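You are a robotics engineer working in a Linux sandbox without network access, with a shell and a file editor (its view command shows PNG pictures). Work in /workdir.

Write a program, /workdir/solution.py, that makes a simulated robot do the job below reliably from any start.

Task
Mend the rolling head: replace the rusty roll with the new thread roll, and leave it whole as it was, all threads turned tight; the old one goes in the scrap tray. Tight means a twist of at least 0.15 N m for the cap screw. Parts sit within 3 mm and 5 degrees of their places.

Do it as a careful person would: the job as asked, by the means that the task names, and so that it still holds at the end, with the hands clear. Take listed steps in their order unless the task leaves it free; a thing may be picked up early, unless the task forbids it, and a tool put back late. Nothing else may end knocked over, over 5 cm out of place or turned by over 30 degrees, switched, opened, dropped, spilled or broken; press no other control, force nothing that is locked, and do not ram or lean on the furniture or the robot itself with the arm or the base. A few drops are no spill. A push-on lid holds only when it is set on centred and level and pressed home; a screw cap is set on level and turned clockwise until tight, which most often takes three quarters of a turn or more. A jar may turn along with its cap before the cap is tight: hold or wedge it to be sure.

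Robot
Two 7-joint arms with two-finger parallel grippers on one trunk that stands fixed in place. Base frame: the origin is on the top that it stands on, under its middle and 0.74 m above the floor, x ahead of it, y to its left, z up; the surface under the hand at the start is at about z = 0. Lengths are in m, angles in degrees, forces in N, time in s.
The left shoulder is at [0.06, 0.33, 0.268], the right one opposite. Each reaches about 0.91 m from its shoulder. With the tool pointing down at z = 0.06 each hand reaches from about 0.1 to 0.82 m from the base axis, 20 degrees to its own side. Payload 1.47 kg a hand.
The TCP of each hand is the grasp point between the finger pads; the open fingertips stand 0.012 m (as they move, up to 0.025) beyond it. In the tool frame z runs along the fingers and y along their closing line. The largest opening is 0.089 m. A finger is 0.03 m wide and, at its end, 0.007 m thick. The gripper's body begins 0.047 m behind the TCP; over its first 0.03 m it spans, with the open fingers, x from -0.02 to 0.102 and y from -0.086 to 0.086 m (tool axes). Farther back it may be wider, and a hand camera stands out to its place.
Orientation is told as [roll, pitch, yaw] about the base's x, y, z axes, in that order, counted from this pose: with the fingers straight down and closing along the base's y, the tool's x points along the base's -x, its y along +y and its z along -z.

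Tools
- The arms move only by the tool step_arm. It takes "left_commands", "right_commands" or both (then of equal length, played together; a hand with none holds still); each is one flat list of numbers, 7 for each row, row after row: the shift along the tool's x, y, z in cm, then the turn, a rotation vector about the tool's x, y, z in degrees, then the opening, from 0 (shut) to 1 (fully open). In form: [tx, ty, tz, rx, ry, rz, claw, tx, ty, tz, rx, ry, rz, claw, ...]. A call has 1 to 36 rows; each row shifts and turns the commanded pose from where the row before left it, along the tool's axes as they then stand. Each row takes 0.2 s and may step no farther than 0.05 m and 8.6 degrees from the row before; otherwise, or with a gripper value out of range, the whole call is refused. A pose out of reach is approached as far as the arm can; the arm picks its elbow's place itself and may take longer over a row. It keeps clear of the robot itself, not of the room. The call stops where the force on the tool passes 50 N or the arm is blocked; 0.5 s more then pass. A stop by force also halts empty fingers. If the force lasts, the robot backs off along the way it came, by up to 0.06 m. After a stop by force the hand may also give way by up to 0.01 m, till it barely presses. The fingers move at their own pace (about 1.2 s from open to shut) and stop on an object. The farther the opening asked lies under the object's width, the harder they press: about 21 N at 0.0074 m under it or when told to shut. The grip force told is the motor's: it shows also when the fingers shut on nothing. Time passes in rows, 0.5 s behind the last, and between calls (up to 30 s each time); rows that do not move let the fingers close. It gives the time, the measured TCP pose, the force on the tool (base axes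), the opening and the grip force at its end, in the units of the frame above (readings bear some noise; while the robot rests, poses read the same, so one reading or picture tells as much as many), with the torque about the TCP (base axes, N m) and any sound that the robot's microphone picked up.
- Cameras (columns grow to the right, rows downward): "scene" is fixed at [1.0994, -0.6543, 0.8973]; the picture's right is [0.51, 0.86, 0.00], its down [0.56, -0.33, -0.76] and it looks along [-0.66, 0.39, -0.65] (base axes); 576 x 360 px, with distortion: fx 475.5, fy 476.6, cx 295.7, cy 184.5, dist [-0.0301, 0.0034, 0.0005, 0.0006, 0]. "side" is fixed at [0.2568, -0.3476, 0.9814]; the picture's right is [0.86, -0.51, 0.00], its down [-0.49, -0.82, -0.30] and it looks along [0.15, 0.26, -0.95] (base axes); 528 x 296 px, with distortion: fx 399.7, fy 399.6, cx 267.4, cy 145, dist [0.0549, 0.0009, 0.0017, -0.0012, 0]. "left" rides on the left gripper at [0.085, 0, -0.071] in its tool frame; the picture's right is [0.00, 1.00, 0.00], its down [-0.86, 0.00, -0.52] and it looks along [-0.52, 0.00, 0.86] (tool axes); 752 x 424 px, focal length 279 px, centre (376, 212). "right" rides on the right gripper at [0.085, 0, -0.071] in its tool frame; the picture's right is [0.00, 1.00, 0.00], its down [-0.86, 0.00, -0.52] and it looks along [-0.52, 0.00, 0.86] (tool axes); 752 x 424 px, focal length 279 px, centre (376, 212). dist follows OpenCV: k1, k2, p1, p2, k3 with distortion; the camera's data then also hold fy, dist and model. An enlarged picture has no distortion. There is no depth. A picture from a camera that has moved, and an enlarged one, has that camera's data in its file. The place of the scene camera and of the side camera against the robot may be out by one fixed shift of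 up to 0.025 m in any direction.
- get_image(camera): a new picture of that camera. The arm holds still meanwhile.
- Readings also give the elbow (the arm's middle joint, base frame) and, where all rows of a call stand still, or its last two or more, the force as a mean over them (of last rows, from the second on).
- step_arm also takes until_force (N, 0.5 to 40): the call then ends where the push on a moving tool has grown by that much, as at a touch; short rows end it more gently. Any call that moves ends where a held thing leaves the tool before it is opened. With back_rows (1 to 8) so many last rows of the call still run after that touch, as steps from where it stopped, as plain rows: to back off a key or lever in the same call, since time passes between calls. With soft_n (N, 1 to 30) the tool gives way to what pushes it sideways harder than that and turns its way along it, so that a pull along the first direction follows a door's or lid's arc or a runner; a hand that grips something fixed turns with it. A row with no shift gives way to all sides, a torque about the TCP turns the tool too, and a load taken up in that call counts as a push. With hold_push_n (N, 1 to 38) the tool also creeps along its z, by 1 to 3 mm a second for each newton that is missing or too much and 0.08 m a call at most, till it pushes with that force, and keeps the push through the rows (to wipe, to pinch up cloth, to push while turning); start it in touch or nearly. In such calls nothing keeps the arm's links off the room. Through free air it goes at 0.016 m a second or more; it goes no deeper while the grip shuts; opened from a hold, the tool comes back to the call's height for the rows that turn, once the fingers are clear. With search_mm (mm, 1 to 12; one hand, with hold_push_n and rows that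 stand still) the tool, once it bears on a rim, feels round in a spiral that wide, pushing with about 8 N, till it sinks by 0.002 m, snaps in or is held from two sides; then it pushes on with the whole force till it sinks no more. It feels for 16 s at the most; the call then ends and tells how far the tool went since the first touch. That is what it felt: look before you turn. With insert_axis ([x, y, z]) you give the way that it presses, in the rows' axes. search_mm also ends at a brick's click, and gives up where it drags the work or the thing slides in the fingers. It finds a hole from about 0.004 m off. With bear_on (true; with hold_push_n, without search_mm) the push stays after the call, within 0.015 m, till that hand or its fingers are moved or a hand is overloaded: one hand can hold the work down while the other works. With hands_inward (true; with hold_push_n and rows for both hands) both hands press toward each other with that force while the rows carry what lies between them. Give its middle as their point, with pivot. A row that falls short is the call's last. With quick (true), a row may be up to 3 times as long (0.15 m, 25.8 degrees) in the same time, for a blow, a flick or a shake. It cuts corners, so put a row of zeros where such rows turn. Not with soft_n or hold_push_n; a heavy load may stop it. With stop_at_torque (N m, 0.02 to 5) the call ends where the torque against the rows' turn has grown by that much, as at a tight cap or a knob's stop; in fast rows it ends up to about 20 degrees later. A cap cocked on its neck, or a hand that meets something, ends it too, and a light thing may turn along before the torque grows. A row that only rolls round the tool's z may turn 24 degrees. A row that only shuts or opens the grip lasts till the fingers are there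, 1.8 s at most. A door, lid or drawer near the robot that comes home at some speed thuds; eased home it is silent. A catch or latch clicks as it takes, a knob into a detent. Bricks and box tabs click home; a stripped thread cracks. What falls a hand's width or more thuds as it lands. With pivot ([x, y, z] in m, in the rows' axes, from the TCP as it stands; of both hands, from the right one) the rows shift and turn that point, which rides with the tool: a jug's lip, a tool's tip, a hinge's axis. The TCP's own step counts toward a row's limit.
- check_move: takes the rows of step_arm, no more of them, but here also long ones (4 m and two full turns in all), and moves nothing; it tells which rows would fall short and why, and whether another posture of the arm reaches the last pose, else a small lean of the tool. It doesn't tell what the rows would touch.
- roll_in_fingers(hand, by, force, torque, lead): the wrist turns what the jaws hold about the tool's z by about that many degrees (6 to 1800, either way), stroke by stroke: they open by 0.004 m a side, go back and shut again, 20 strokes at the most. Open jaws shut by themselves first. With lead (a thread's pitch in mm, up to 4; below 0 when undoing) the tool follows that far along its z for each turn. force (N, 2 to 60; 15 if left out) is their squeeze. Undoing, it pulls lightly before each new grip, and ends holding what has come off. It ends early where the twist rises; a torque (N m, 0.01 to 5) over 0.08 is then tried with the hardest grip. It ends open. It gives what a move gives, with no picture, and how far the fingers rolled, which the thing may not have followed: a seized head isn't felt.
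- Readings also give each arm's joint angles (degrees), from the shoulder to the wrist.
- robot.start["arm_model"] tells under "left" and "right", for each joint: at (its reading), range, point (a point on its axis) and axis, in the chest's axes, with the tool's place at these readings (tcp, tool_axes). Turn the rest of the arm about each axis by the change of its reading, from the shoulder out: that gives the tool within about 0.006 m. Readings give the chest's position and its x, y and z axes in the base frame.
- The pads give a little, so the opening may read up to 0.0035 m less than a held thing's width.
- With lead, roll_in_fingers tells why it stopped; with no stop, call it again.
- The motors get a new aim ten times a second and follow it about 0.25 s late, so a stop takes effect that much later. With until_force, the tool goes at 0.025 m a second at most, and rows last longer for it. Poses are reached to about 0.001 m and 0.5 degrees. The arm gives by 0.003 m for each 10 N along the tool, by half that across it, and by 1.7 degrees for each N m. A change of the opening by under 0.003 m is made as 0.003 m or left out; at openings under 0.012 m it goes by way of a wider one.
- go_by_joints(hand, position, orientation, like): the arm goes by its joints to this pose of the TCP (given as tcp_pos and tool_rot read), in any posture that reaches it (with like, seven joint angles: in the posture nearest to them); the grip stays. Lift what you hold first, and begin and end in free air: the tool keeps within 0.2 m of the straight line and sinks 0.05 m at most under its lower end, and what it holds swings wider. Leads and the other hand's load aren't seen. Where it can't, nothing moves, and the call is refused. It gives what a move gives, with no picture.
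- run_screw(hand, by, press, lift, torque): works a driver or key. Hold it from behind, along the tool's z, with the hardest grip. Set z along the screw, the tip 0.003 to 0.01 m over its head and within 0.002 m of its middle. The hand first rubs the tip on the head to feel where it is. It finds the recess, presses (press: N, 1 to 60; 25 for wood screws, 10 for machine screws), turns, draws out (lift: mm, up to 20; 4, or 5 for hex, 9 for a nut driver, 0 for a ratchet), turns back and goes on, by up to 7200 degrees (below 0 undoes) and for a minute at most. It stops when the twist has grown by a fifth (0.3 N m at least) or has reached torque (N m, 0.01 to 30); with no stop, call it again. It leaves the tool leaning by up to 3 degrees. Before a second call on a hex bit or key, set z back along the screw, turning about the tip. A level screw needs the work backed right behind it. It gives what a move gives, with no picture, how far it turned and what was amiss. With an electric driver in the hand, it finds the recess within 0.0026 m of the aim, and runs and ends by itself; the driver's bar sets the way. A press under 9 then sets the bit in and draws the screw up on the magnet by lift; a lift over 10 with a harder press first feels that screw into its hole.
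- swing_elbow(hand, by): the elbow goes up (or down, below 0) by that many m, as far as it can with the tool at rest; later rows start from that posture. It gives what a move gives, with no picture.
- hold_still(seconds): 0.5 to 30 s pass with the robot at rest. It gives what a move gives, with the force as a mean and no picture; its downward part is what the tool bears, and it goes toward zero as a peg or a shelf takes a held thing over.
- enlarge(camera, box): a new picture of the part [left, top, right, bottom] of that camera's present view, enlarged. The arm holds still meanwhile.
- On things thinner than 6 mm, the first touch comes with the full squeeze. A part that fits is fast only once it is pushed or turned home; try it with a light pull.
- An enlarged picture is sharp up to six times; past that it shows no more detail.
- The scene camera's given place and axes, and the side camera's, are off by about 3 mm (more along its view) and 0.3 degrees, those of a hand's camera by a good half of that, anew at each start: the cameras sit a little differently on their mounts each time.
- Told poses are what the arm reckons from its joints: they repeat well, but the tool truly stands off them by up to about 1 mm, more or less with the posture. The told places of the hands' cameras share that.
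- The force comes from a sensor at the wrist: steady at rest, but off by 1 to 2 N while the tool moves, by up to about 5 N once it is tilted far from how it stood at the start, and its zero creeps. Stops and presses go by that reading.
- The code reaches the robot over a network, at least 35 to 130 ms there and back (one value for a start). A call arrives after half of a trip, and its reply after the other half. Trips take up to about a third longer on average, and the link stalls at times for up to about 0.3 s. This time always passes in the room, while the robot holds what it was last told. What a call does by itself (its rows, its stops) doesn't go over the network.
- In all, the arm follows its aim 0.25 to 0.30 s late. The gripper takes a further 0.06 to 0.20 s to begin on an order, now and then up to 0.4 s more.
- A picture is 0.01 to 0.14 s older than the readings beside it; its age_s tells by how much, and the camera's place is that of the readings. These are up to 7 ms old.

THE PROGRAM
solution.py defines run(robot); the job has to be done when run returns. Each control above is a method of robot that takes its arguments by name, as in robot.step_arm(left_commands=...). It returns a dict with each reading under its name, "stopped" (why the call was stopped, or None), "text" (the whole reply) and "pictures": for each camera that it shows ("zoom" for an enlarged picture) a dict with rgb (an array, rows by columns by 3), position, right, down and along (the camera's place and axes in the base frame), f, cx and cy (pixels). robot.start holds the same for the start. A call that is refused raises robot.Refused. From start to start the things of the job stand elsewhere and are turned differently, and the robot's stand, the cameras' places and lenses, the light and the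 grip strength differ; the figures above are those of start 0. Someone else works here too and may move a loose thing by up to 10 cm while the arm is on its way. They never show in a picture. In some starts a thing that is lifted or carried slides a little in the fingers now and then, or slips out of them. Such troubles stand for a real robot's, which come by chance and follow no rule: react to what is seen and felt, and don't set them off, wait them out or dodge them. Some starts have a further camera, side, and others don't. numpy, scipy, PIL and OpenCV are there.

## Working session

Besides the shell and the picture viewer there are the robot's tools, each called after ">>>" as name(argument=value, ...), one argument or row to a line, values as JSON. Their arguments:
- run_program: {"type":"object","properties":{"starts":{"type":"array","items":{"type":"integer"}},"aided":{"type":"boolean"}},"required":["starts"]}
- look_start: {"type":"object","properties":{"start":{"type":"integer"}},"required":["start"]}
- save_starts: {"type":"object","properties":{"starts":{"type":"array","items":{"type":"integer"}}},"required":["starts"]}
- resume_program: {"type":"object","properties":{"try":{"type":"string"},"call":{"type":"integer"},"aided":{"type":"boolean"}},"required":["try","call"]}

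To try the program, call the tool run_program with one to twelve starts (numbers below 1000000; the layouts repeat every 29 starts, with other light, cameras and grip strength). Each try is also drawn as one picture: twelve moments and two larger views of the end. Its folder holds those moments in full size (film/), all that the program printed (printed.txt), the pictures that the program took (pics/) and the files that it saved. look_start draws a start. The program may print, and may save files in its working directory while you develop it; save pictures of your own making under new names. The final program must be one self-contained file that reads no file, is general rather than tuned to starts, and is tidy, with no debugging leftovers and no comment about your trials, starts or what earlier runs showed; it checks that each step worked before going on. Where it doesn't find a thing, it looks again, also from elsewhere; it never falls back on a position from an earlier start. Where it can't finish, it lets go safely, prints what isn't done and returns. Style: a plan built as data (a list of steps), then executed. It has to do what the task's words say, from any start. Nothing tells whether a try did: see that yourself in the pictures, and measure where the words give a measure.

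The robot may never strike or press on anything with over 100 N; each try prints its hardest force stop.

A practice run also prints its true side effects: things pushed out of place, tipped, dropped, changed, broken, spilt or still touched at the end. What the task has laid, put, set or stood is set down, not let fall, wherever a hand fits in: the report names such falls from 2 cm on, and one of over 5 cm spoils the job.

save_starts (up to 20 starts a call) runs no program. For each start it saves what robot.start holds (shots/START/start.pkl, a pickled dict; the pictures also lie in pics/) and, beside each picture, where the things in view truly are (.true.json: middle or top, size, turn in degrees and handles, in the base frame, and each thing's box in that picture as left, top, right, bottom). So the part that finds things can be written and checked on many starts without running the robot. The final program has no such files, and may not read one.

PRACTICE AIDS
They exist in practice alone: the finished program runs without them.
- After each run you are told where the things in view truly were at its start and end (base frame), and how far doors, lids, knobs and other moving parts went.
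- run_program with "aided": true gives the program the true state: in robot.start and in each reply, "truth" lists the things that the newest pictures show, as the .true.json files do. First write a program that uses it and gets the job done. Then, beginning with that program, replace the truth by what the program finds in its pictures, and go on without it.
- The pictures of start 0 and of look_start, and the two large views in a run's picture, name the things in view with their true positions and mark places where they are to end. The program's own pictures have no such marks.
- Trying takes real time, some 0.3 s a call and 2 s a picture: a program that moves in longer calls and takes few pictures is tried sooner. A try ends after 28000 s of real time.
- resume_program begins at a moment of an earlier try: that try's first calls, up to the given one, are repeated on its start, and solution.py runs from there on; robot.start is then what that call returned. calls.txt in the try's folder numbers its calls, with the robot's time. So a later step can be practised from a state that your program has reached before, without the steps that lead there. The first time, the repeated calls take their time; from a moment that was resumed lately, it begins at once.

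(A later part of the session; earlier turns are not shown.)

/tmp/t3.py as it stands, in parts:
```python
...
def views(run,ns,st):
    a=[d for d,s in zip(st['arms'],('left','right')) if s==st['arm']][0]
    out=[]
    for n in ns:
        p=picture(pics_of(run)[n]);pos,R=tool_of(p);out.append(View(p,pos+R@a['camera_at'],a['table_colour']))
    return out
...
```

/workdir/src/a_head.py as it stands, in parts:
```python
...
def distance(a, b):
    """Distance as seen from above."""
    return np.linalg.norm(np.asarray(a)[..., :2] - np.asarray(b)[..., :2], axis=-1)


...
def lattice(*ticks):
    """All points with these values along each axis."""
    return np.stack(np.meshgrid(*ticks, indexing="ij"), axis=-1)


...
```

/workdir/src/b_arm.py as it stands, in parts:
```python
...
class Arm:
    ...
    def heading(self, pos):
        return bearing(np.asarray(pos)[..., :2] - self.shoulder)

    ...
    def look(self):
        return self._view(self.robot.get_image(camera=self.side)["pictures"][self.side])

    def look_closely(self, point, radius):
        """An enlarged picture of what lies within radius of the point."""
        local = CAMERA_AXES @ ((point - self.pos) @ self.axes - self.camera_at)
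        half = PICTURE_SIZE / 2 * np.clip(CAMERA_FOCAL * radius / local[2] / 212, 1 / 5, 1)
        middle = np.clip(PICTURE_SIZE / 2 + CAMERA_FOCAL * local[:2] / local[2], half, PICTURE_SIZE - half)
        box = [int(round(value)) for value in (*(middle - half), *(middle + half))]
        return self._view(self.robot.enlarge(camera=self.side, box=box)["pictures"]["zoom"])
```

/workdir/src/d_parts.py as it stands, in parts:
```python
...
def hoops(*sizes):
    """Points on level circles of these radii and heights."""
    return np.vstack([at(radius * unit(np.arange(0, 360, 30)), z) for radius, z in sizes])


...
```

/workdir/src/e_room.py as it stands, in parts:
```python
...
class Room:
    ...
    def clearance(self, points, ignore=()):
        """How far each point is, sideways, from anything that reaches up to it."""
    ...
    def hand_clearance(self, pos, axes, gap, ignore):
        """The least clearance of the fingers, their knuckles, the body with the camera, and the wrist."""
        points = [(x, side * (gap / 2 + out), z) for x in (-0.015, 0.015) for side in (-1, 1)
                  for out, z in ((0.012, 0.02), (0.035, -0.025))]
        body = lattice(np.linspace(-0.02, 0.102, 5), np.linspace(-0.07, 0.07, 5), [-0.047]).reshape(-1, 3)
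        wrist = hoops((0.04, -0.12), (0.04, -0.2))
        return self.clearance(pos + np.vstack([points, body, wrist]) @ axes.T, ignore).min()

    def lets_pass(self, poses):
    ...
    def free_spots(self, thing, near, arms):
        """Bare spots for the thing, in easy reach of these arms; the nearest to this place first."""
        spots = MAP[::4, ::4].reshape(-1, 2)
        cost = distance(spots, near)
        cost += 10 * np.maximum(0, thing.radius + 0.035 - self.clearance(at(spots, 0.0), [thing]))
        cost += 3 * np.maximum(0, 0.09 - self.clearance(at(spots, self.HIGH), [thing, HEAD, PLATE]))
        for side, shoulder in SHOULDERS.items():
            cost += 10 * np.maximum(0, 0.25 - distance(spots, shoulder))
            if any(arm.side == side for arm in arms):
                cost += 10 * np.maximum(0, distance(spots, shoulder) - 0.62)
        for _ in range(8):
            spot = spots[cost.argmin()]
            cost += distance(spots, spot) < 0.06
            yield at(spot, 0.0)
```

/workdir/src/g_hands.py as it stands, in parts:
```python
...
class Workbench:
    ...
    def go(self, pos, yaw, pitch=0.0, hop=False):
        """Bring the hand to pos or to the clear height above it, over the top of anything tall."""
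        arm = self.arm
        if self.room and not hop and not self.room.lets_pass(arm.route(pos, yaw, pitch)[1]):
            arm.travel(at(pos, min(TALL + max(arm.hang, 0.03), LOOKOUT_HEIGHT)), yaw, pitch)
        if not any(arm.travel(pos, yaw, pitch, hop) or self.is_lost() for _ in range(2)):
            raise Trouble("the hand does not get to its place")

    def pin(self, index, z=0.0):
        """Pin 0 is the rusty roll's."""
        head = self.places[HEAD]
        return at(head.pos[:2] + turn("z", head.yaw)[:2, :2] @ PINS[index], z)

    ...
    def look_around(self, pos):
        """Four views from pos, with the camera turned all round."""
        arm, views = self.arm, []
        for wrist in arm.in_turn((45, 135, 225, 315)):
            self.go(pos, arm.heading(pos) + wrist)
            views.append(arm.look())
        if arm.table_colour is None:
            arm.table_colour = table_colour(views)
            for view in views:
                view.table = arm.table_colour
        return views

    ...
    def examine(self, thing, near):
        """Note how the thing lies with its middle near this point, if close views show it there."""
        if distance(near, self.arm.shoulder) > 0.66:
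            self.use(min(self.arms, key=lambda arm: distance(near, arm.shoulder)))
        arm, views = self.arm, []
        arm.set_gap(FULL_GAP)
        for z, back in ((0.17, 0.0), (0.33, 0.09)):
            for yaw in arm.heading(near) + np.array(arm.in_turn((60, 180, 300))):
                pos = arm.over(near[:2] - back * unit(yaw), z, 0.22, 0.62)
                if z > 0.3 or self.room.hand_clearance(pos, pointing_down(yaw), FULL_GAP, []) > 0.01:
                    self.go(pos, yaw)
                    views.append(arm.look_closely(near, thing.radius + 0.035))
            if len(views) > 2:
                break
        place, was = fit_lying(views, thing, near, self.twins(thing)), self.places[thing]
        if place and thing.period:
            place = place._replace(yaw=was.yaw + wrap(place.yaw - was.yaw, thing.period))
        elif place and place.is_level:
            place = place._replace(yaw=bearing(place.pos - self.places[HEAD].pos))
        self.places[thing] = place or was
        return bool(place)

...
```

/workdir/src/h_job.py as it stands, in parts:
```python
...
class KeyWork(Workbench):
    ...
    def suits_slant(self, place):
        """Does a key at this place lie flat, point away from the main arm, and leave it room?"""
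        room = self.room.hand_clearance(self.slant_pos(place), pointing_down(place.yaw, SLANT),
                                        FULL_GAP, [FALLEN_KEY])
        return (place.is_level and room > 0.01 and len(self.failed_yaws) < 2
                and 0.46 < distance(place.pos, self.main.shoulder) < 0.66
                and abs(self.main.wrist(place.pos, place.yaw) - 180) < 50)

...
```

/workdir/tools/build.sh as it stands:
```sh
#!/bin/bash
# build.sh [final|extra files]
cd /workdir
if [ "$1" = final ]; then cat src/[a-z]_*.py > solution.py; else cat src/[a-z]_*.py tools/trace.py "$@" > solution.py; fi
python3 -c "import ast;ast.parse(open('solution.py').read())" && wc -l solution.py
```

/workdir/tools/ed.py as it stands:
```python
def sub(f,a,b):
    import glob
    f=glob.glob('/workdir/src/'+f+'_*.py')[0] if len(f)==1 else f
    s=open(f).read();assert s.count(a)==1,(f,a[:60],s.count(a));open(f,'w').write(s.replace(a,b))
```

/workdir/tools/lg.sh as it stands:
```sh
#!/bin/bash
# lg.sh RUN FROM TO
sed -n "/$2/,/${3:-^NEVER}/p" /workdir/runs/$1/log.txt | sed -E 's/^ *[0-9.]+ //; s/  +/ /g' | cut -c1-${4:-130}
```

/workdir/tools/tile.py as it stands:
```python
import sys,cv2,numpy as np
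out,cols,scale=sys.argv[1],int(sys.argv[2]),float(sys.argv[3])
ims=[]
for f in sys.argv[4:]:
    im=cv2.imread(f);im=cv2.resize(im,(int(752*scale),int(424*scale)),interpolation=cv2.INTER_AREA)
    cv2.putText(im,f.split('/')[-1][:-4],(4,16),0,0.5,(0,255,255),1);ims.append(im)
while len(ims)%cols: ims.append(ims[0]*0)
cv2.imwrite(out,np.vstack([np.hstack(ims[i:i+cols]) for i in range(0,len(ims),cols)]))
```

>>> resume_program(
  try="035_start89",
  call=590,
)

```text
start 89: the program ran to its end; ended at 1298 s after 8 calls; force stops 1, the hardest at 50 N; side effects: none; picture: runs/036_start89/film.png
truly, at the start (base frame, m): thread roll middle [0.217, 0.326, 0.013], turned -120.0 degrees; bronze thrust washer middle [0.296, 0.128, 0.073], turned -135.0 degrees; thread roll middle [0.31, 0.076, 0.057], turned -135.0 degrees; bronze thrust washer middle [0.31, 0.076, 0.073], turned -135.0 degrees; thread roll middle [0.348, 0.114, 0.057], turned -135.0 degrees; bronze thrust washer middle [0.348, 0.114, 0.073], turned -135.0 degrees; front plate middle [0.313, 0.111, 0.089], turned -135.0 degrees; cap screw middle [0.296, 0.128, 0.082], turned -135.0 degrees; cap screw middle [0.31, 0.076, 0.082], turned -135.0 degrees; cap screw middle [0.348, 0.114, 0.082], turned -135.0 degrees; rusty roll middle [0.296, 0.128, 0.057], turned -135.0 degrees; scrap tray top [0.443, 0.287, 0.004], turned -162.0 degrees; leaflet middle [0.574, 0.0, 0.133], turned -135.0 degrees; scrap tray middle [0.443, 0.287, 0.015], turned -162.0 degrees; tee handled hex key middle [0.194, -0.06, 0.058], turned -135.0 degrees
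truly, at the end (base frame, m): thread roll middle [0.297, 0.128, 0.057], turned -163.0 degrees; bronze thrust washer middle [0.296, 0.128, 0.073], turned -135.0 degrees; thread roll middle [0.31, 0.076, 0.057], turned -135.0 degrees; bronze thrust washer middle [0.31, 0.076, 0.073], turned -135.0 degrees; thread roll middle [0.348, 0.114, 0.057], turned -135.0 degrees; bronze thrust washer middle [0.348, 0.114, 0.073], turned -135.0 degrees; front plate middle [0.313, 0.112, 0.089], turned -135.0 degrees; cap screw middle [0.296, 0.128, 0.082], turned -107.0 degrees; cap screw middle [0.31, 0.076, 0.082], turned -109.0 degrees; cap screw middle [0.348, 0.114, 0.082], turned -99.0 degrees; rusty roll middle [0.443, 0.285, 0.017], turned -130.0 degrees; scrap tray top [0.443, 0.287, 0.004], turned -162.0 degrees; leaflet middle [0.574, 0.0, 0.133], turned -135.0 degrees; tee handled hex key middle [0.082, 0.144, 0.054], turned 137.0 degrees; scrap tray middle [0.443, 0.287, 0.015], turned -162.0 degrees
[ 312.1 -124.3   27.8] [-0.4  0.1 -0.7] [ 0.   -0.11  0.  ]
[ 314.6 -124.1   26.3] [ 0.1 -0.4 -0.3] [ 0.04 -0.02  0.03]
[ 315.9 -124.6   24.5] [-0.1  0.3 -0.3] [-0.04 -0.04 -0.04]
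[ 318.4 -124.3   22. ] [-0.5  0.4 -0.6] [-0.04 -0.11 -0.04]
[ 320.8 -124.1   19.8] [-0.4 -0.1 -0.6] [ 0.01 -0.1   0.  ]
[ 321.7 -125.    19.1] [-1.8 -0.5  2.3] [-0.04 -0.05 -0.02]
```

```bash
cd /workdir && cat > /tmp/e.py <<'E'
exec(open('tools/ed.py').read())
sub('e','''        body = lattice(np.linspace(-0.02, 0.102, 5), np.linspace(-0.07, 0.07, 5), [-0.047]).reshape(-1, 3)
        wrist = hoops((0.04, -0.12), (0.04, -0.2))
        return self.clearance(pos + np.vstack([points, body, wrist]) @ axes.T, ignore).min()
''','''        across = np.linspace(-1, 1, 5) * max(0.07, gap / 2 + 0.042)
        body = lattice(np.linspace(-0.02, 0.102, 5), across, [-0.047]).reshape(-1, 3)
        wrist = hoops((0.055, -0.12), (0.045, -0.2))
        return self.clearance(pos + np.vstack([points, body, wrist]) @ axes.T, ignore).min()
''')
sub('e','''            cost += 10 * np.maximum(0, 0.25 - distance(spots, shoulder))
            if any(arm.side == side for arm in arms):
                cost += 10 * np.maximum(0, distance(spots, shoulder) - 0.62)
''','''            nearest, farthest = (0.25, 0.62) if any(arm.side == side for arm in arms) else (0.35, np.inf)
            out = distance(spots, shoulder)
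            cost += 10 * np.abs(out - np.clip(out, nearest, farthest))
''')
sub('h','place.is_level and room > 0.01','place.is_level and room > 0.025')
sub('g','''    def pin(self, index''','''    def go_to_look(self, pos, yaw):
        """A picture from a little way off its viewpoint serves as well."""
        with suppress(Trouble):
            self.go(pos, yaw)

    def pin(self, index''')
sub('g','''            self.go(pos, arm.heading(pos) + wrist)
            views.append(arm.look())''','''            self.go_to_look(pos, arm.heading(pos) + wrist)
            views.append(arm.look())''')
sub('g','''                    self.go(pos, yaw)
                    views.append(arm.look_closely(near''','''                    self.go_to_look(pos, yaw)
                    views.append(arm.look_closely(near''')
E
python3 /tmp/e.py; tools/build.sh
```

```text
2000 solution.py
```

>>> run_program(
  starts=[203,205,207,211,212,217,224,229,91,95],
  aided=true,
)

```text
start 203: the program ran to its end; ended at 1002 s after 455 calls; force stops 0; side effects: none; picture: runs/037_start203/film.png
truly, at the start (base frame, m): thread roll middle [0.233, -0.257, 0.013], turned 141.0 degrees; bronze thrust washer middle [0.367, -0.199, 0.073], turned -45.0 degrees; thread roll middle [0.419, -0.185, 0.057], turned -45.0 degrees; bronze thrust washer middle [0.419, -0.185, 0.073], turned -45.0 degrees; thread roll middle [0.381, -0.147, 0.057], turned -45.0 degrees; bronze thrust washer middle [0.381, -0.147, 0.073], turned -45.0 degrees; front plate middle [0.383, -0.182, 0.089], turned -45.0 degrees; cap screw middle [0.367, -0.199, 0.082], turned -45.0 degrees; cap screw middle [0.419, -0.185, 0.082], turned -45.0 degrees; cap screw middle [0.381, -0.147, 0.082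], turned -45.0 degrees; rusty roll middle [0.367, -0.199, 0.057], turned -45.0 degrees; scrap tray top [0.226, -0.005, 0.004], turned -47.0 degrees; leaflet middle [0.615, -0.003, 0.133], turned -54.0 degrees; tee handled hex key middle [0.555, -0.301, 0.058], turned -45.0 degrees; scrap tray middle [0.226, -0.005, 0.015], turned -47.0 degrees
truly, at the end (base frame, m): thread roll middle [0.367, -0.199, 0.057], turned 73.0 degrees; thread roll middle [0.419, -0.185, 0.057], turned -45.0 degrees; bronze thrust washer middle [0.419, -0.185, 0.073], turned -45.0 degrees; thread roll middle [0.381, -0.147, 0.057], turned -45.0 degrees; bronze thrust washer middle [0.381, -0.147, 0.073], turned -45.0 degrees; front plate middle [0.383, -0.182, 0.089], turned -45.0 degrees; cap screw middle [0.367, -0.199, 0.082], turned -49.0 degrees; cap screw middle [0.419, -0.185, 0.082], turned -47.0 degrees; cap screw middle [0.381, -0.147, 0.082], turned -48.0 degrees; rusty roll middle [0.225, -0.003, 0.017], turned -48.0 degrees; scrap tray top [0.226, -0.005, 0.004], turned -47.0 degrees
The rolling head is mended.

start 205: the program ran to its end; ended at 1026 s after 461 calls; force stops 0; side effects: none; picture: runs/037_start205/film.png
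truly, at the start (base frame, m): thread roll middle [0.217, 0.326, 0.013], turned -120.0 degrees; bronze thrust washer middle [0.296, 0.128, 0.073], turned -135.0 degrees; thread roll middle [0.31, 0.076, 0.057], turned -135.0 degrees; thread roll middle [0.348, 0.114, 0.057], turned -135.0 degrees; bronze thrust washer middle [0.348, 0.114, 0.073], turned -135.0 degrees; front plate middle [0.313, 0.111, 0.089], turned -135.0 degrees; cap screw middle [0.296, 0.128, 0.082], turned -135.0 degrees; cap screw middle [0.31, 0.076, 0.082], turned -135.0 degrees; cap screw middle [0.348, 0.114, 0.082], turned -135.0 degrees; rusty roll middle [0.296, 0.128, 0.057], turned -135.0 degrees; scrap tray top [0.443, 0.287, 0.004], turned -162.0 degrees; leaflet middle [0.574, 0.0, 0.133], turned -135.0 degrees; tee handled hex key middle [0.194, -0.06, 0.058], turned -135.0 degrees; scrap tray middle [0.443, 0.287, 0.015], turned -162.0 degrees
truly, at the end (base frame, m): thread roll middle [0.297, 0.128, 0.057], turned -164.0 degrees; bronze thrust washer middle [0.296, 0.128, 0.073], turned -135.0 degrees; thread roll middle [0.31, 0.076, 0.057], turned -135.0 degrees; bronze thrust washer middle [0.31, 0.076, 0.073], turned -135.0 degrees; thread roll middle [0.348, 0.114, 0.057], turned -135.0 degrees; bronze thrust washer middle [0.348, 0.114, 0.073], turned -135.0 degrees; front plate middle [0.313, 0.111, 0.089], turned -135.0 degrees; cap screw middle [0.296, 0.128, 0.082], turned -134.0 degrees; cap screw middle [0.31, 0.076, 0.082], turned -138.0 degrees; cap screw middle [0.348, 0.114, 0.082], turned -138.0 degrees; rusty roll middle [0.445, 0.287, 0.017], turned 18.0 degrees; scrap tray top [0.443, 0.287, 0.004], turned -162.0 degrees
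The rolling head is mended.

start 207: the program ran to its end; ended at 1049 s after 458 calls; force stops 0; side effects: none; picture: runs/037_start207/film.png
truly, at the start (base frame, m): thread roll middle [0.326, 0.192, 0.013], turned 141.0 degrees; bronze thrust washer middle [0.226, 0.057, 0.073], turned -135.0 degrees; thread roll middle [0.239, 0.005, 0.057], turned -135.0 degrees; bronze thrust washer middle [0.239, 0.005, 0.073], turned -135.0 degrees; thread roll middle [0.277, 0.043, 0.057], turned -135.0 degrees; bronze thrust washer middle [0.277, 0.043, 0.073], turned -135.0 degrees; front plate middle [0.242, 0.041, 0.089], turned -135.0 degrees; cap screw middle [0.226, 0.057, 0.082], turned -135.0 degrees; cap screw middle [0.239, 0.005, 0.082], turned -135.0 degrees; cap screw middle [0.277, 0.043, 0.082], turned -135.0 degrees; rusty roll middle [0.226, 0.057, 0.057], turned -135.0 degrees; scrap tray top [0.466, 0.162, 0.004], turned -135.0 degrees; leaflet middle [0.481, -0.07, 0.133], turned -136.0 degrees; scrap tray middle [0.466, 0.162, 0.015], turned -135.0 degrees; tee handled hex key middle [0.124, -0.131, 0.058], turned -135.0 degrees
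truly, at the end (base frame, m): thread roll middle [0.226, 0.057, 0.057], turned 78.0 degrees; bronze thrust washer middle [0.226, 0.057, 0.073], turned -135.0 degrees; thread roll middle [0.239, 0.005, 0.057], turned -135.0 degrees; bronze thrust washer middle [0.239, 0.005, 0.073], turned -135.0 degrees; thread roll middle [0.277, 0.043, 0.057], turned -135.0 degrees; bronze thrust washer middle [0.277, 0.043, 0.073], turned -135.0 degrees; front plate middle [0.242, 0.04, 0.089], turned -135.0 degrees; cap screw middle [0.226, 0.057, 0.082], turned -125.0 degrees; cap screw middle [0.239, 0.005, 0.082], turned -119.0 degrees; cap screw middle [0.277, 0.043, 0.082], turned -123.0 degrees; rusty roll middle [0.468, 0.164, 0.017], turned -135.0 degrees; scrap tray top [0.466, 0.162, 0.004], turned -135.0 degrees
The rolling head is mended.

start 211: the program ran to its end; ended at 941 s after 437 calls; force stops 0; side effects: none; picture: runs/037_start211/film.png
truly, at the start (base frame, m): thread roll middle [0.362, 0.318, 0.013], turned -173.0 degrees; bronze thrust washer middle [0.296, 0.199, 0.073], turned -135.0 degrees; thread roll middle [0.31, 0.147, 0.057], turned -135.0 degrees; bronze thrust washer middle [0.31, 0.147, 0.073], turned -135.0 degrees; thread roll middle [0.348, 0.185, 0.057], turned -135.0 degrees; bronze thrust washer middle [0.348, 0.185, 0.073], turned -135.0 degrees; front plate middle [0.313, 0.182, 0.089], turned -135.0 degrees; cap screw middle [0.296, 0.199, 0.082], turned -135.0 degrees; cap screw middle [0.31, 0.147, 0.082], turned -135.0 degrees; cap screw middle [0.348, 0.185, 0.082], turned -135.0 degrees; rusty roll middle [0.296, 0.199, 0.057], turned -135.0 degrees; scrap tray top [0.55, 0.279, 0.004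], turned -155.0 degrees; tee handled hex key middle [0.194, 0.011, 0.058], turned -135.0 degrees; leaflet middle [0.411, -0.091, 0.133], turned -151.0 degrees; scrap tray middle [0.55, 0.279, 0.015], turned -155.0 degrees
truly, at the end (base frame, m): thread roll middle [0.296, 0.199, 0.057], turned 70.0 degrees; bronze thrust washer middle [0.296, 0.198, 0.073], turned -135.0 degrees; thread roll middle [0.31, 0.147, 0.057], turned -135.0 degrees; bronze thrust washer middle [0.31, 0.147, 0.073], turned -135.0 degrees; thread roll middle [0.348, 0.185, 0.057], turned -135.0 degrees; bronze thrust washer middle [0.348, 0.185, 0.073], turned -135.0 degrees; front plate middle [0.312, 0.182, 0.089], turned -135.0 degrees; cap screw middle [0.296, 0.199, 0.082], turned -139.0 degrees; cap screw middle [0.31, 0.147, 0.082], turned -136.0 degrees; cap screw middle [0.348, 0.185, 0.082], turned -139.0 degrees; rusty roll middle [0.552, 0.279, 0.017], turned -154.0 degrees; scrap tray top [0.55, 0.279, 0.004], turned -155.0 degrees
The rolling head is mended.

start 212: the program ran to its end; ended at 541 s after 255 calls; force stops 0; side effects: none; picture: runs/037_start212/film.png
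truly, at the start (base frame, m): thread roll middle [0.036, -0.128, 0.013], turned -88.0 degrees; thread roll middle [0.216, -0.177, 0.057], turned -90.0 degrees; bronze thrust washer middle [0.216, -0.177, 0.073], turned -90.0 degrees; thread roll middle [0.216, -0.123, 0.057], turned -90.0 degrees; bronze thrust washer middle [0.216, -0.123, 0.073], turned -90.0 degrees; front plate middle [0.192, -0.15, 0.089], turned -90.0 degrees; cap screw middle [0.169, -0.15, 0.082], turned -90.0 degrees; cap screw middle [0.216, -0.177, 0.082], turned -90.0 degrees; cap screw middle [0.216, -0.123, 0.082], turned -90.0 degrees; rusty roll middle [0.169, -0.15, 0.057], turned -90.0 degrees; scrap tray top [0.169, 0.093, 0.004], turned -58.0 degrees; leaflet middle [0.508, -0.096, 0.133], turned -92.0 degrees; tee handled hex key middle [0.23, -0.355, 0.058], turned -90.0 degrees; scrap tray middle [0.169, 0.093, 0.015], turned -58.0 degrees
truly, at the end (base frame, m): thread roll middle [0.045, -0.22, 0.013], turned -88.0 degrees; bronze thrust washer middle [0.258, -0.017, 0.003], turned 163.0 degrees; thread roll middle [0.216, -0.177, 0.057], turned -90.0 degrees; bronze thrust washer middle [0.216, -0.177, 0.073], turned -90.0 degrees; thread roll middle [0.216, -0.123, 0.057], turned -90.0 degrees; bronze thrust washer middle [0.216, -0.123, 0.073], turned -90.0 degrees; front plate middle [0.229, -0.143, 0.089], turned -149.0 degrees; cap screw middle [0.216, -0.123, 0.089], turned -133.0 degrees; cap screw middle [0.216, -0.177, 0.089], turned -132.0 degrees; cap screw middle [0.263, -0.15, 0.074], turned -130.0 degrees; rusty roll middle [0.169, 0.095, 0.017], turned -58.0 degrees; scrap tray top [0.169, 0.093, 0.004], turned -58.0 degrees; scrap tray middle [0.169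, 0.093, 0.015], turned -58.0 degrees; tee handled hex key middle [0.23, -0.355, 0.058], turned -90.0 degrees
Stopped: an arm does not get out of the way.  Not done: put the new roll on; put the washer on; put the front plate on; spin cap screw 1 in; spin cap screw 2 in; spin cap screw 3 in; tighten cap screw 1; tighten cap screw 2; tighten cap screw 3; put the hex key back; inspect the head; draw the hand back.

start 217: the program ran to its end; ended at 1128 s after 515 calls; force stops 0; side effects: none; picture: runs/037_start217/film.png
truly, at the start (base frame, m): thread roll middle [0.148, -0.211, 0.013], turned -78.0 degrees; bronze thrust washer middle [0.296, -0.128, 0.073], turned -45.0 degrees; thread roll middle [0.348, -0.114, 0.057], turned -45.0 degrees; bronze thrust washer middle [0.348, -0.114, 0.073], turned -45.0 degrees; thread roll middle [0.31, -0.076, 0.057], turned -45.0 degrees; bronze thrust washer middle [0.31, -0.076, 0.073], turned -45.0 degrees; front plate middle [0.313, -0.112, 0.089], turned -45.0 degrees; cap screw middle [0.296, -0.128, 0.082], turned -45.0 degrees; cap screw middle [0.348, -0.114, 0.082], turned -45.0 degrees; cap screw middle [0.31, -0.076, 0.082], turned -45.0 degrees; rusty roll middle [0.296, -0.128, 0.057], turned -45.0 degrees; scrap tray top [0.155, 0.111, 0.004], turned -66.0 degrees; leaflet middle [0.563, -0.02, 0.133], turned -59.0 degrees; tee handled hex key middle [0.484, -0.23, 0.058], turned -45.0 degrees; scrap tray middle [0.155, 0.111, 0.015], turned -66.0 degrees
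truly, at the end (base frame, m): thread roll middle [0.296, -0.128, 0.057], turned -102.0 degrees; bronze thrust washer middle [0.296, -0.128, 0.073], turned -30.0 degrees; thread roll middle [0.348, -0.114, 0.057], turned -45.0 degrees; bronze thrust washer middle [0.348, -0.114, 0.073], turned -45.0 degrees; thread roll middle [0.31, -0.076, 0.057], turned -45.0 degrees; bronze thrust washer middle [0.31, -0.076, 0.073], turned -45.0 degrees; front plate middle [0.312, -0.112, 0.089], turned -45.0 degrees; cap screw middle [0.296, -0.128, 0.082], turned -22.0 degrees; cap screw middle [0.348, -0.114, 0.082], turned -31.0 degrees; cap screw middle [0.31, -0.076, 0.082], turned -25.0 degrees; rusty roll middle [0.155, 0.111, 0.017], turned -66.0 degrees; scrap tray top [0.155, 0.111, 0.004], turned -66.0 degrees
The rolling head is mended.

start 224: the program ran to its end; ended at 1054 s after 465 calls; force stops 1, the hardest at 50 N; side effects: none; picture: runs/037_start224/film.png
truly, at the start (base frame, m): thread roll middle [0.484, -0.202, 0.013], turned 44.0 degrees; bronze thrust washer middle [0.332, -0.234, 0.073], turned -45.0 degrees; thread roll middle [0.383, -0.22, 0.057], turned -45.0 degrees; bronze thrust washer middle [0.383, -0.22, 0.073], turned -45.0 degrees; thread roll middle [0.346, -0.182, 0.057], turned -45.0 degrees; bronze thrust washer middle [0.346, -0.182, 0.073], turned -45.0 degrees; front plate middle [0.348, -0.218, 0.089], turned -45.0 degrees; cap screw middle [0.332, -0.234, 0.082], turned -45.0 degrees; cap screw middle [0.383, -0.22, 0.082], turned -45.0 degrees; cap screw middle [0.346, -0.182, 0.082], turned -45.0 degrees; rusty roll middle [0.332, -0.234, 0.057], turned -45.0 degrees; scrap tray top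 [0.205, -0.085, 0.004], turned 79.0 degrees; leaflet middle [0.593, -0.026, 0.133], turned -45.0 degrees; tee handled hex key middle [0.52, -0.336, 0.058], turned -45.0 degrees; scrap tray middle [0.205, -0.085, 0.015], turned 79.0 degrees
truly, at the end (base frame, m): thread roll middle [0.332, -0.234, 0.057], turned 58.0 degrees; bronze thrust washer middle [0.332, -0.234, 0.073], turned -45.0 degrees; thread roll middle [0.383, -0.22, 0.057], turned -45.0 degrees; bronze thrust washer middle [0.383, -0.22, 0.073], turned -45.0 degrees; thread roll middle [0.346, -0.182, 0.057], turned -45.0 degrees; bronze thrust washer middle [0.346, -0.182, 0.073], turned -45.0 degrees; front plate middle [0.348, -0.218, 0.089], turned -45.0 degrees; cap screw middle [0.332, -0.234, 0.082], turned -10.0 degrees; cap screw middle [0.383, -0.22, 0.082], turned -13.0 degrees; cap screw middle [0.346, -0.182, 0.082], turned 1.0 degrees; rusty roll middle [0.206, -0.084, 0.017], turned 80.0 degrees; scrap tray top [0.205, -0.085, 0.004], turned 79.0 degrees
The rolling head is mended.

start 229: the program ran to its end; ended at 1195 s after 538 calls; force stops 0; side effects: none; picture: runs/037_start229/film.png
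truly, at the start (base frame, m): thread roll middle [0.262, 0.252, 0.013], turned -74.0 degrees; bronze thrust washer middle [0.226, 0.057, 0.073], turned -135.0 degrees; thread roll middle [0.239, 0.005, 0.057], turned -135.0 degrees; bronze thrust washer middle [0.239, 0.005, 0.073], turned -135.0 degrees; thread roll middle [0.277, 0.043, 0.057], turned -135.0 degrees; bronze thrust washer middle [0.277, 0.043, 0.073], turned -135.0 degrees; front plate middle [0.242, 0.041, 0.089], turned -135.0 degrees; cap screw middle [0.226, 0.057, 0.082], turned -135.0 degrees; cap screw middle [0.239, 0.005, 0.082], turned -135.0 degrees; cap screw middle [0.277, 0.043, 0.082], turned -135.0 degrees; rusty roll middle [0.226, 0.057, 0.057], turned -135.0 degrees; scrap tray top [0.427, 0.117, 0.004], turned -148.0 degrees; leaflet middle [0.532, -0.086, 0.133], turned -127.0 degrees; tee handled hex key middle [0.124, -0.131, 0.058], turned -135.0 degrees; scrap tray middle [0.427, 0.117, 0.015], turned -148.0 degrees
truly, at the end (base frame, m): thread roll middle [0.225, 0.058, 0.057], turned -98.0 degrees; bronze thrust washer middle [0.226, 0.057, 0.073], turned -82.0 degrees; thread roll middle [0.239, 0.005, 0.057], turned -135.0 degrees; bronze thrust washer middle [0.239, 0.005, 0.073], turned -135.0 degrees; thread roll middle [0.277, 0.043, 0.057], turned -135.0 degrees; bronze thrust washer middle [0.277, 0.043, 0.073], turned -135.0 degrees; front plate middle [0.242, 0.041, 0.089], turned -135.0 degrees; cap screw middle [0.226, 0.057, 0.082], turned -116.0 degrees; cap screw middle [0.239, 0.005, 0.082], turned -118.0 degrees; cap screw middle [0.277, 0.043, 0.082], turned -121.0 degrees; rusty roll middle [0.429, 0.116, 0.017], turned 33.0 degrees; scrap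 tray top [0.427, 0.117, 0.004], turned -148.0 degrees
The rolling head is mended.

start 91: the program ran to its end; ended at 1062 s after 471 calls; force stops 0; side effects: none; picture: runs/037_start91/film.png
truly, at the start (base frame, m): thread roll middle [0.326, 0.192, 0.013], turned 141.0 degrees; thread roll middle [0.239, 0.005, 0.057], turned -135.0 degrees; thread roll middle [0.277, 0.043, 0.057], turned -135.0 degrees; bronze thrust washer middle [0.277, 0.043, 0.073], turned -135.0 degrees; front plate middle [0.242, 0.041, 0.089], turned -135.0 degrees; cap screw middle [0.226, 0.057, 0.082], turned -135.0 degrees; cap screw middle [0.239, 0.005, 0.082], turned -135.0 degrees; cap screw middle [0.277, 0.043, 0.082], turned -135.0 degrees; rusty roll middle [0.226, 0.057, 0.057], turned -135.0 degrees; scrap tray top [0.466, 0.162, 0.004], turned -135.0 degrees; scrap tray middle [0.466, 0.162, 0.015], turned -135.0 degrees; leaflet middle [0.481, -0.07, 0.133], turned -136.0 degrees; tee handled hex key middle [0.124, -0.131, 0.058], turned -135.0 degrees
truly, at the end (base frame, m): thread roll middle [0.226, 0.057, 0.057], turned 63.0 degrees; bronze thrust washer middle [0.226, 0.057, 0.073], turned -135.0 degrees; thread roll middle [0.239, 0.005, 0.057], turned -135.0 degrees; bronze thrust washer middle [0.239, 0.005, 0.073], turned -135.0 degrees; thread roll middle [0.277, 0.043, 0.057], turned -135.0 degrees; bronze thrust washer middle [0.277, 0.043, 0.073], turned -135.0 degrees; front plate middle [0.242, 0.041, 0.089], turned -135.0 degrees; cap screw middle [0.226, 0.057, 0.082], turned -107.0 degrees; cap screw middle [0.239, 0.005, 0.082], turned -107.0 degrees; cap screw middle [0.277, 0.043, 0.082], turned -136.0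 degrees; rusty roll middle [0.466, 0.162, 0.017], turned -134.0 degrees; scrap tray top [0.466, 0.162, 0.004], turned -135.0 degrees
The rolling head is mended.

start 95: the program ran to its end; ended at 977 s after 466 calls; force stops 0; side effects: none; picture: runs/037_start95/film.png
truly, at the start (base frame, m): thread roll middle [0.362, 0.318, 0.013], turned -173.0 degrees; bronze thrust washer middle [0.296, 0.199, 0.073], turned -135.0 degrees; thread roll middle [0.31, 0.147, 0.057], turned -135.0 degrees; bronze thrust washer middle [0.31, 0.147, 0.073], turned -135.0 degrees; thread roll middle [0.348, 0.185, 0.057], turned -135.0 degrees; bronze thrust washer middle [0.348, 0.185, 0.073], turned -135.0 degrees; front plate middle [0.313, 0.182, 0.089], turned -135.0 degrees; cap screw middle [0.296, 0.199, 0.082], turned -135.0 degrees; cap screw middle [0.31, 0.147, 0.082], turned -135.0 degrees; cap screw middle [0.348, 0.185, 0.082], turned -135.0 degrees; rusty roll middle [0.296, 0.199, 0.057], turned -135.0 degrees; scrap tray top [0.55, 0.279, 0.004], turned -155.0 degrees; leaflet middle [0.411, -0.091, 0.133], turned -151.0 degrees; tee handled hex key middle [0.194, 0.011, 0.058], turned -135.0 degrees; scrap tray middle [0.55, 0.279, 0.015], turned -155.0 degrees
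truly, at the end (base frame, m): thread roll middle [0.296, 0.199, 0.057], turned 70.0 degrees; bronze thrust washer middle [0.336, 0.181, 0.098], turned -113.0 degrees; thread roll middle [0.31, 0.147, 0.057], turned -135.0 degrees; bronze thrust washer middle [0.31, 0.147, 0.073], turned -135.0 degrees; thread roll middle [0.348, 0.185, 0.057], turned -135.0 degrees; bronze thrust washer middle [0.348, 0.185, 0.073], turned -135.0 degrees; front plate middle [0.344, 0.161, 0.089], turned 165.0 degrees; cap screw middle [0.348, 0.185, 0.089], turned -137.0 degrees; cap screw middle [0.31, 0.147, 0.089], turned -142.0 degrees; cap screw middle [0.363, 0.133, 0.076], turned -145.0 degrees; rusty roll middle [0.551, 0.279, 0.017], turned -155.0 degrees; scrap tray top [0.55, 0.279, 0.004], turned -155.0 degrees
Stopped: the washer cannot be picked up.  Not done: put the washer on; put the front plate on; spin cap screw 1 in; spin cap screw 2 in; spin cap screw 3 in; tighten cap screw 1; tighten cap screw 2; tighten cap screw 3; put the hex key back; inspect the head; draw the hand back.
```

```bash
cd /workdir && tools/lg.sh 037_start212 "== put the new roll" NEVER 200 | head -40; echo; grep -n -B6 -A6 "50 N\|stopped in row.*force on the tool passed\|blocked" runs/037_start224/log.txt | sed -E 's/  +/ /g' | cut -c1-220 | head -30; grep -c detour runs/037*/log.txt | tr '\n' ' '; grep -c "left the tool" runs/037*/log.txt | tr '\n' ' '
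```

```text
#216 == put the new roll on
#216 > try_to_take new_roll
#217 choose_grip new_roll -> (366.6,0) 
#217 ! detour [154.7 59.9 206.0] [37.0 -129.8 155.4]
#222 sighting (_),new_roll -> [34.4 -129.0] pic33
#224 fit_standing new_roll,[34.4 -129.0 0.0],0.008 -> P([35.5 -128.2 0.0],-0.0) q0.91 pic34 true [36.0 -128.0 0.0] tilt 0 yaw -88.0
#227 feel [35.5 -128.2 26.6] miss [0.6 0.6 -0.2] dF [0. 0.1 0.4] gap 59.9 elb -0.15
#228 grasp new_roll,366.6,0,0.06 -> False 
#230 > search new_roll
#230 > examine new_roll,[35.5 -128.2 13.0]
#233 ! swing_elbow
#236 ! step_arm right hand out of reach, approached as far as the arm can: row 10 (row 10: the arm would meet the robot's body; short by 0.006 m and 6.0 degrees)
#237 ! step_arm right hand out of reach, approached as far as the arm can: row 1 (row 1: the arm would meet the robot's body; short by 0.008 m and 7.0 degrees)
#239 ! step_arm right hand out of reach, approached as far as the arm can: row 1 (row 1: the arm would meet the robot's body; short by 0.007 m and 7.0 degrees)
#240 ! step_arm right hand out of reach, approached as far as the arm can: row 1 (row 1: the arm would meet the robot's body; short by 0.007 m and 8.0 degrees)
#241 fit_lying (_,_,_),new_roll,[35.5 -128.2 13.0] -> P([44.8 -221.0 0.0],-10.7) q0.72 pic37 true [45.0 -220.0 0.0] tilt 0 yaw -88.0
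#241 examine -> True 
#241 try_to_take -> False 
#241 > try_to_take new_roll
#242 ! check_move right hand would fall short: row 5 (row 5: the arm would meet the robot's body; short by 0.015 m and 0.0 degrees; another posture of the arm reaches the last pose)
#243 ! check_move right hand would fall short: row 5 (row 5: the arm would meet the robot's body; short by 0.014 m and 0.0 degrees; another posture of the arm reaches the last pose)
#244 ! check_move right hand would fall short: row 4, 5 (row 4: the arm would meet the robot's body; short by 0.033 m and 8.0 degrees; no clear posture reaches the last pose from here; it 
#245 ! check_move right hand would fall short: row 4, 5 (row 4: the arm would meet the robot's body; short by 0.027 m and 5.0 degrees; no clear posture reaches the last pose from here; it 
#246 ! check_move right hand would fall short: row 4, 5 (row 4: the arm would meet the robot's body; short by 0.029 m and 3.0 degrees; no clear posture reaches the last pose from here)
#247 ! check_move right hand would fall short: row 4, 5 (row 4: the arm would meet the robot's body; short by 0.039 m and 2.0 degrees; no clear posture reaches the last pose from here)
#248 ! check_move right hand would fall short: row 4, 5 (row 4: the arm would meet the robot's body; short by 0.029 m and 1.0 degrees; no clear posture reaches the last pose from here)
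#249 ! check_move right hand would fall short: row 4, 5 (row 4: the arm would meet the robot's body; short by 0.08 m and 23.0 degrees; no clear posture reaches the last pose from here)
#250 ! check_move right hand would fall short: row 4, 5, 6 (row 4: the arm would meet the robot's body; short by 0.019 m and 7.0 degrees; no clear posture reaches the last pose from here)
#251 ! check_move right hand would fall short: row 5, 6 (row 5: the arm would meet the robot's body; short by 0.034 m and 14.0 degrees; no clear posture reaches the last pose from here; it
#252 ! step_arm right hand out of reach, approached as far as the arm can: row 1 (row 1: the arm would meet the robot's body; short by 0.031 m and 7.0 degrees)
#253 ! step_arm right hand out of reach, approached as far as the arm can: row 1 (row 1: the arm would meet the robot's body; short by 0.031 m and 7.0 degrees)
#254 ! step_arm right hand out of reach, approached as far as the arm can: row 1 (row 1: the arm would meet the robot's body; short by 0.031 m and 7.0 degrees)
#255 ! step_arm right hand out of reach, approached as far as the arm can: row 1 (row 1: the arm would meet the robot's body; short by 0.031 m and 7.0 degrees)
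#255 END

277- 812.4 #347 twist -0.024 dF [-2.6 -0.2 5.9] z 111.6 gap 13.3
278- 817.0 #348 twist 0.020 dF [-0.1 0.3 4.2] z 111.8 gap 13.3
279- 821.7 #349 twist -0.025 dF [ 1.8 -0.6 3.8] z 111.8 gap 13.3
280- 826.5 #350 twist 0.022 dF [0.2 0.2 4.6] z 111.7 gap 13.3
281- 831.3 #351 twist 0.032 dF [2. 1.1 2.7] z 111.8 gap 13.3
282- 832.1 #352 press [385.7 -229.7 111.8] miss [0.5 -0.1 0.0] dF [2.4 0.8 1.3] dM [ 0.05 -0.06 -0.04]
283: 834.1 #354 ! step_arm stopped in row 2 (right hand): the force on the tool passed its limit at 50 N (the readings are from after the stop); the commanded pose is now the measured one
284- 834.1 #354 spin -> turning 
285- 835.9 #357 fit_rise -> 0.000647 q1.00 pic51
286- 835.9 #357 == spin cap screw 3 in
287- 836.8 #359 fit_rise -> 0.008056 q0.97 pic52
288- 836.8 #359 > spin 2,-1,0.0076
289- 846.0 #363 feel [343.2 -173.4 111.5] miss [-0.3 -0.5 0.4] dF [ 0. -0.1 0.1] gap 16.7 elb -0.01
runs/037_start203/log.txt:8 runs/037_start205/log.txt:0 runs/037_start207/log.txt:9 runs/037_start211/log.txt:0 runs/037_start212/log.txt:7 runs/037_start217/log.txt:5 runs/037_start224/log.txt:8 runs/037_start229/log.txt:8 runs/037_start91/log.txt:9 runs/037_start95/log.txt:1 runs/037_start203/log.txt:0 runs/037_start205/log.txt:0 runs/037_start207/log.txt:0 runs/037_start211/log.txt:0 runs/037_start212/log.txt:0 runs/037_start217/log.txt:0 runs/037_start224/log.txt:0 runs/037_start229/log.txt:2 runs/037_start91/log.txt:0 runs/037_start95/log.txt:1 
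```

```bash
cd /workdir && tools/lg.sh 037_start95 "== put the washer on" NEVER 170 | grep -v "swing_elbow\|> \(search\|examine\|try_to\)" | head -60
```

```text
#227 == put the washer on
#228 choose_grip washer -> (184.7,0) 
#228 ! detour [337.5 171.5 155.4] [458.0 142.0 155.4]
#233 sighting (_),washer -> [459.3 142.7] pic39
#235 fit_standing washer,[459.3 142.7 0.0],0.008 -> P([458.9 142.6 -0.7],0.0) q0.94 pic40 true [459.0 143.0 0.0] tilt 0 yaw -85.0
#238 feel [458.9 142.6 26.1] miss [-0.3 -0.7 -0.4] dF [-0.1 -0.2 0.1] gap 43.5 elb -0.03
#239 grasp washer,184.7,0,0.044 -> True 
#240 feel [458.9 142.6 41.1] miss [-0.5 -0.5 0.5] dF [-0.2 -0.1 -0.3] gap 30.0 elb -0.03
#240 lift P([458.9 142.6 -0.7],184.7),184.7 -> True 
#241 measure -> True washer [0.2 0.1 20.7 -0.0 0.0] q0.93 pic41 err [0.4 0.1 -1.1] tilt 0
#241 try_to_take -> True 
#244 ! step_arm stopped in row 7 (left hand): the held thing left the tool; the commanded pose is now the measured one
#247 truth bronze thrus [339.0 180.0 99.0] tilt 32 pic42
#247 truth bronze thrus [310.0 147.0 73.0] tilt 0 pic42
#247 truth bronze thrus [348.0 185.0 73.0] tilt 0 pic42
#250 truth bronze thrus [339.0 180.0 99.0] tilt 32 pic43
#250 truth bronze thrus [348.0 185.0 73.0] tilt 0 pic43
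#252 truth bronze thrus [339.0 180.0 99.0] tilt 32 pic44
#252 truth bronze thrus [348.0 185.0 73.0] tilt 0 pic44
#255 truth bronze thrus [339.0 180.0 99.0] tilt 32 pic45
#255 truth bronze thrus [310.0 147.0 73.0] tilt 0 pic45
#255 truth bronze thrus [348.0 185.0 73.0] tilt 0 pic45
#255 sighting (_,_,_,_),washer -> None pic45
#255 leads (_,_,_,_),washer -> ([340.0 180.0 95.0],[350.0 178.0 35.0],[364.0 156.0 5.0],[334.0 156.0 5.0]) 
#259 truth bronze thrus [339.0 180.0 99.0] tilt 32 pic46
#259 truth bronze thrus [310.0 147.0 73.0] tilt 0 pic46
#259 truth bronze thrus [348.0 185.0 73.0] tilt 0 pic46
#261 truth bronze thrus [339.0 180.0 99.0] tilt 32 pic47
#261 truth bronze thrus [310.0 147.0 73.0] tilt 0 pic47
#261 truth bronze thrus [348.0 185.0 73.0] tilt 0 pic47
#263 truth bronze thrus [339.0 180.0 99.0] tilt 32 pic48
#263 truth bronze thrus [310.0 147.0 73.0] tilt 0 pic48
#263 truth bronze thrus [348.0 185.0 73.0] tilt 0 pic48
#263 fit_lying (_,_,_),washer,[340.0 180.0 95.0] -> P([339.9 180.4 95.5],-142.2,lean31>-153) q0.96 pic48 true [339.0 180.0 85.0] tilt 32 yaw -116.0
#263 examine -> True 
#268 choose_grip washer -> (-152.6,25) 
#273 ! step_arm stopped in row 5 (left hand): the force on the tool changed by as much as was asked; the commanded pose now lies on the row's line, as far along as the to
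#273 feel [329.9 175.2 118.9] miss [-3.3 -3.2 11.7] dF [0. 0.9 2.9] gap 36.7 elb -0.14
#273 grasp washer,-152.6,25,0.037 -> False 
#280 truth bronze thrus [336.0 182.0 98.0] tilt 30 pic49
#280 truth bronze thrus [310.0 147.0 73.0] tilt 0 pic49
#280 truth bronze thrus [348.0 185.0 73.0] tilt 0 pic49
#284 fit_lying (_,_,_),washer,[338.6 179.7 98.0] -> P([338.2 181.8 95.7],-145.3,lean30>-167) q0.79 pic51 true [336.0 182.0 85.0] tilt 30 yaw -115.0
#284 examine -> True 
#284 try_to_take -> False 
#288 choose_grip washer -> (12.69,-20) 
#293 ! step_arm stopped in row 5 (left hand): the force on the tool changed by as much as was asked; the commanded pose now lies on the row's line, as far along as the to
#293 feel [329.1 179.7 120.0] miss [-3.8 -0.6 8.6] dF [-0.8 0.6 1.5] gap 36.5 elb 0.06
#293 grasp washer,12.69,-20,0.037 -> False 
#303 fit_lying (_,_,_),washer,[336.8 181.4 98.3] -> P([337.3 181.6 95.1],93.7,lean29>-167) q0.89 pic54 true [336.0 182.0 85.0] tilt 30 yaw -115.0
#303 examine -> True 
#303 try_to_take -> False 
#307 choose_grip washer -> (-167,25) 
#313 ! step_arm stopped in row 4 (left hand): the force on the tool changed by as much as was asked; the commanded pose now lies on the row's line, as far along as the to
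#313 feel [326.4 179.1 118.6] miss [-4.3 -0.7 9.6] dF [-0.7 0.2 0.9] gap 37.3 elb -0.05
#313 grasp washer,-167,25,0.037 -> False 
#323 fit_lying (_,_,_),washer,[335.9 181.3 97.7] -> P([337.3 181.7 95.3],-4.8,lean30>-166) q0.93 pic57 true [336.0 182.0 85.0] tilt 30 yaw -115.0
#323 examine -> True 
#323 try_to_take -> False 
#327 choose_grip washer -> (14.14,-20) 
```

```bash
cd /workdir && cat > /tmp/show.py <<'E'
import sys,os,glob
run=sys.argv[1]
fs=[None]+sorted((f for f in glob.glob(f'/workdir/runs/{run}/pics/*.png') if not os.path.basename(f).startswith('000_')),key=lambda f:int(os.path.basename(f).split('_')[0]))
os.system(f'python3 /workdir/tools/tile.py /workdir/view/t.png {sys.argv[2]} {sys.argv[3]} '+' '.join(fs[int(n)] for n in sys.argv[4:]))
E
cp /tmp/show.py tools/show.py; python3 tools/show.py 037_start95 3 0.6 46 47 48; sed -n '/== put the rusty/,/== put the new/p' runs/037_start212/log.txt | grep -E "elb|elbow|detour" | cut -c1-150 | tail -5; grep -n -A3 "#35[2-4]" runs/037_start224/log.txt | head -3 | cut -c1-150
```

```text
 448.3 #186    feel [169.2 -149.9 116.6] miss [-0.1 -0.2 -0.8] dF [-0.1  0.  -2.7] gap 46.1 elb 0.07
 458.5 #197    feel [168.7 94.6 42.3] miss [-0.1 -0.3 0.0] dF [-0.1 -0.2 -0.7] gap 46.1 elb -0.04
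 460.4 #199    feel [168.7 94.5 28.8] miss [0.2 0.5 1.4] dF [-0.2 -0.7  3. ] gap 46.1 elb -0.04
 473.0 #207    ! detour [169.3 94.5 170.0] [169.3 94.5 170.0]
 480.3 #212   ! detour [169.0 93.1 210.0] [164.3 75.2 210.0]
282: 832.1 #352   press [385.7 -229.7 111.8] miss [0.5 -0.1 0.0] dF [2.4 0.8 1.3] dM [ 0.05 -0.06 -0.04]
283: 834.1 #354   ! step_arm stopped in row 2 (right hand): the force on the tool passed its limit at 50 N (the readings are from after the stop); the
284: 834.1 #354  spin  -> turning 
```

View /workdir/view/t.png

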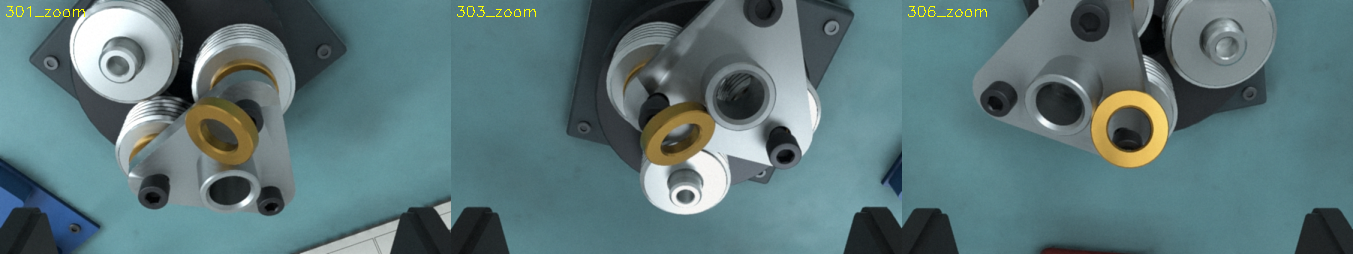

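```bash
cd /workdir && for f in runs/02[5-9]_*/log.txt runs/037*/log.txt; do awk -v f=$(basename $(dirname $f)) '/== /{s=$0; sub(/.*== /,"",s)} /left the tool/{r=$0; sub(/.*row /,"",r); sub(/ \(.*/,"",r); print f, s, "row", r; n=1; next} n==1 && /truth/{t=$0; sub(/.*truth/,"",t); print "     ", t; n=0}' $f; done | cut -c1-100; for s in 203 207 224; do awk '/== /{s=$0; sub(/.*== /,"",s)} /detour/{t=$0; sub(/.*detour/,"",t); print substr(s,1,22), t}' runs/037_start$s/log.txt; echo; done
```

```text
025_start62 lift the front plate off row 11
       thread roll [234.0 290.0 13.0] tilt 180 pic38
025_start67 lift the front plate off row 11
       bronze thrus [165.0 -29.0 3.0] tilt 0 pic32
029_start89 put the rusty roll in the scrap tray row 4
       thread roll [217.0 326.0 13.0] tilt 0 pic25
029_start95 lay the washer aside row 23
       bronze thrus [247.0 290.0 3.0] tilt 180 pic23
037_start229 put the new roll on row 5
       thread roll [261.0 252.0 13.0] tilt 0 pic38
037_start229 put the washer on row 11
       bronze thrus [154.0 79.0 3.0] tilt 0 pic52
037_start95 put the washer on row 7
       bronze thrus [339.0 180.0 99.0] tilt 32 pic42
measure the head  [387.5 -176.1 155.4] [387.7 -176.1 155.4]
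measure the head  [387.5 -176.1 155.4] [387.7 -176.1 155.4]
undo cap screw 2  [390.4 -177.6 155.4] [427.1 -187.6 155.4]
lay the washer aside  [402.3 -242.4 320.3] [366.0 -198.9 155.4]
put the washer on  [384.8 -183.3 155.4] [322.0 -306.0 155.4]
tighten cap screw 1  [416.2 -198.4 180.0] [556.2 -304.2 180.0]
tighten cap screw 1  [486.3 -428.7 239.7] [366.3 -200.8 234.3]
inspect the head  [526.8 -280.0 175.9] [388.0 -177.1 155.4]

rest the front plate o  [269.4 14.1 170.0] [269.3 14.1 170.0]
rest the front plate o  [269.3 14.0 170.1] [269.3 14.1 170.0]
put the rusty roll in   [118.5 84.8 156.0] [225.4 57.9 155.4]
put the rusty roll in   [448.9 158.8 206.1] [466.2 163.6 166.4]
put the rusty roll in   [466.2 163.8 170.0] [466.8 163.2 170.0]
put the rusty roll in   [466.8 163.2 170.2] [466.8 163.2 170.0]
put the new roll on  [474.9 176.3 207.4] [324.7 193.3 155.4]
put the washer on  [118.5 85.5 166.5] [225.9 57.8 166.5]
tighten cap screw 1  [128.2 -97.2 240.0] [169.4 136.7 240.0]

measure the head  [353.9 -212.1 155.4] [354.0 -212.0 155.4]
measure the head  [354.0 -212.0 155.5] [354.0 -212.0 155.4]
undo cap screw 2  [356.2 -213.1 155.4] [392.8 -223.0 155.4]
rest the front plate o  [368.7 -188.9 170.0] [375.6 -190.6 170.0]
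rest the front plate o  [375.6 -190.8 170.0] [375.6 -190.6 170.0]
put the washer on  [352.4 -220.2 155.4] [330.0 -354.0 155.4]
tighten cap screw 1  [379.7 -232.1 180.0] [521.4 -338.0 180.0]
tighten cap screw 1  [456.7 -475.8 239.7] [331.9 -235.8 234.8]
```

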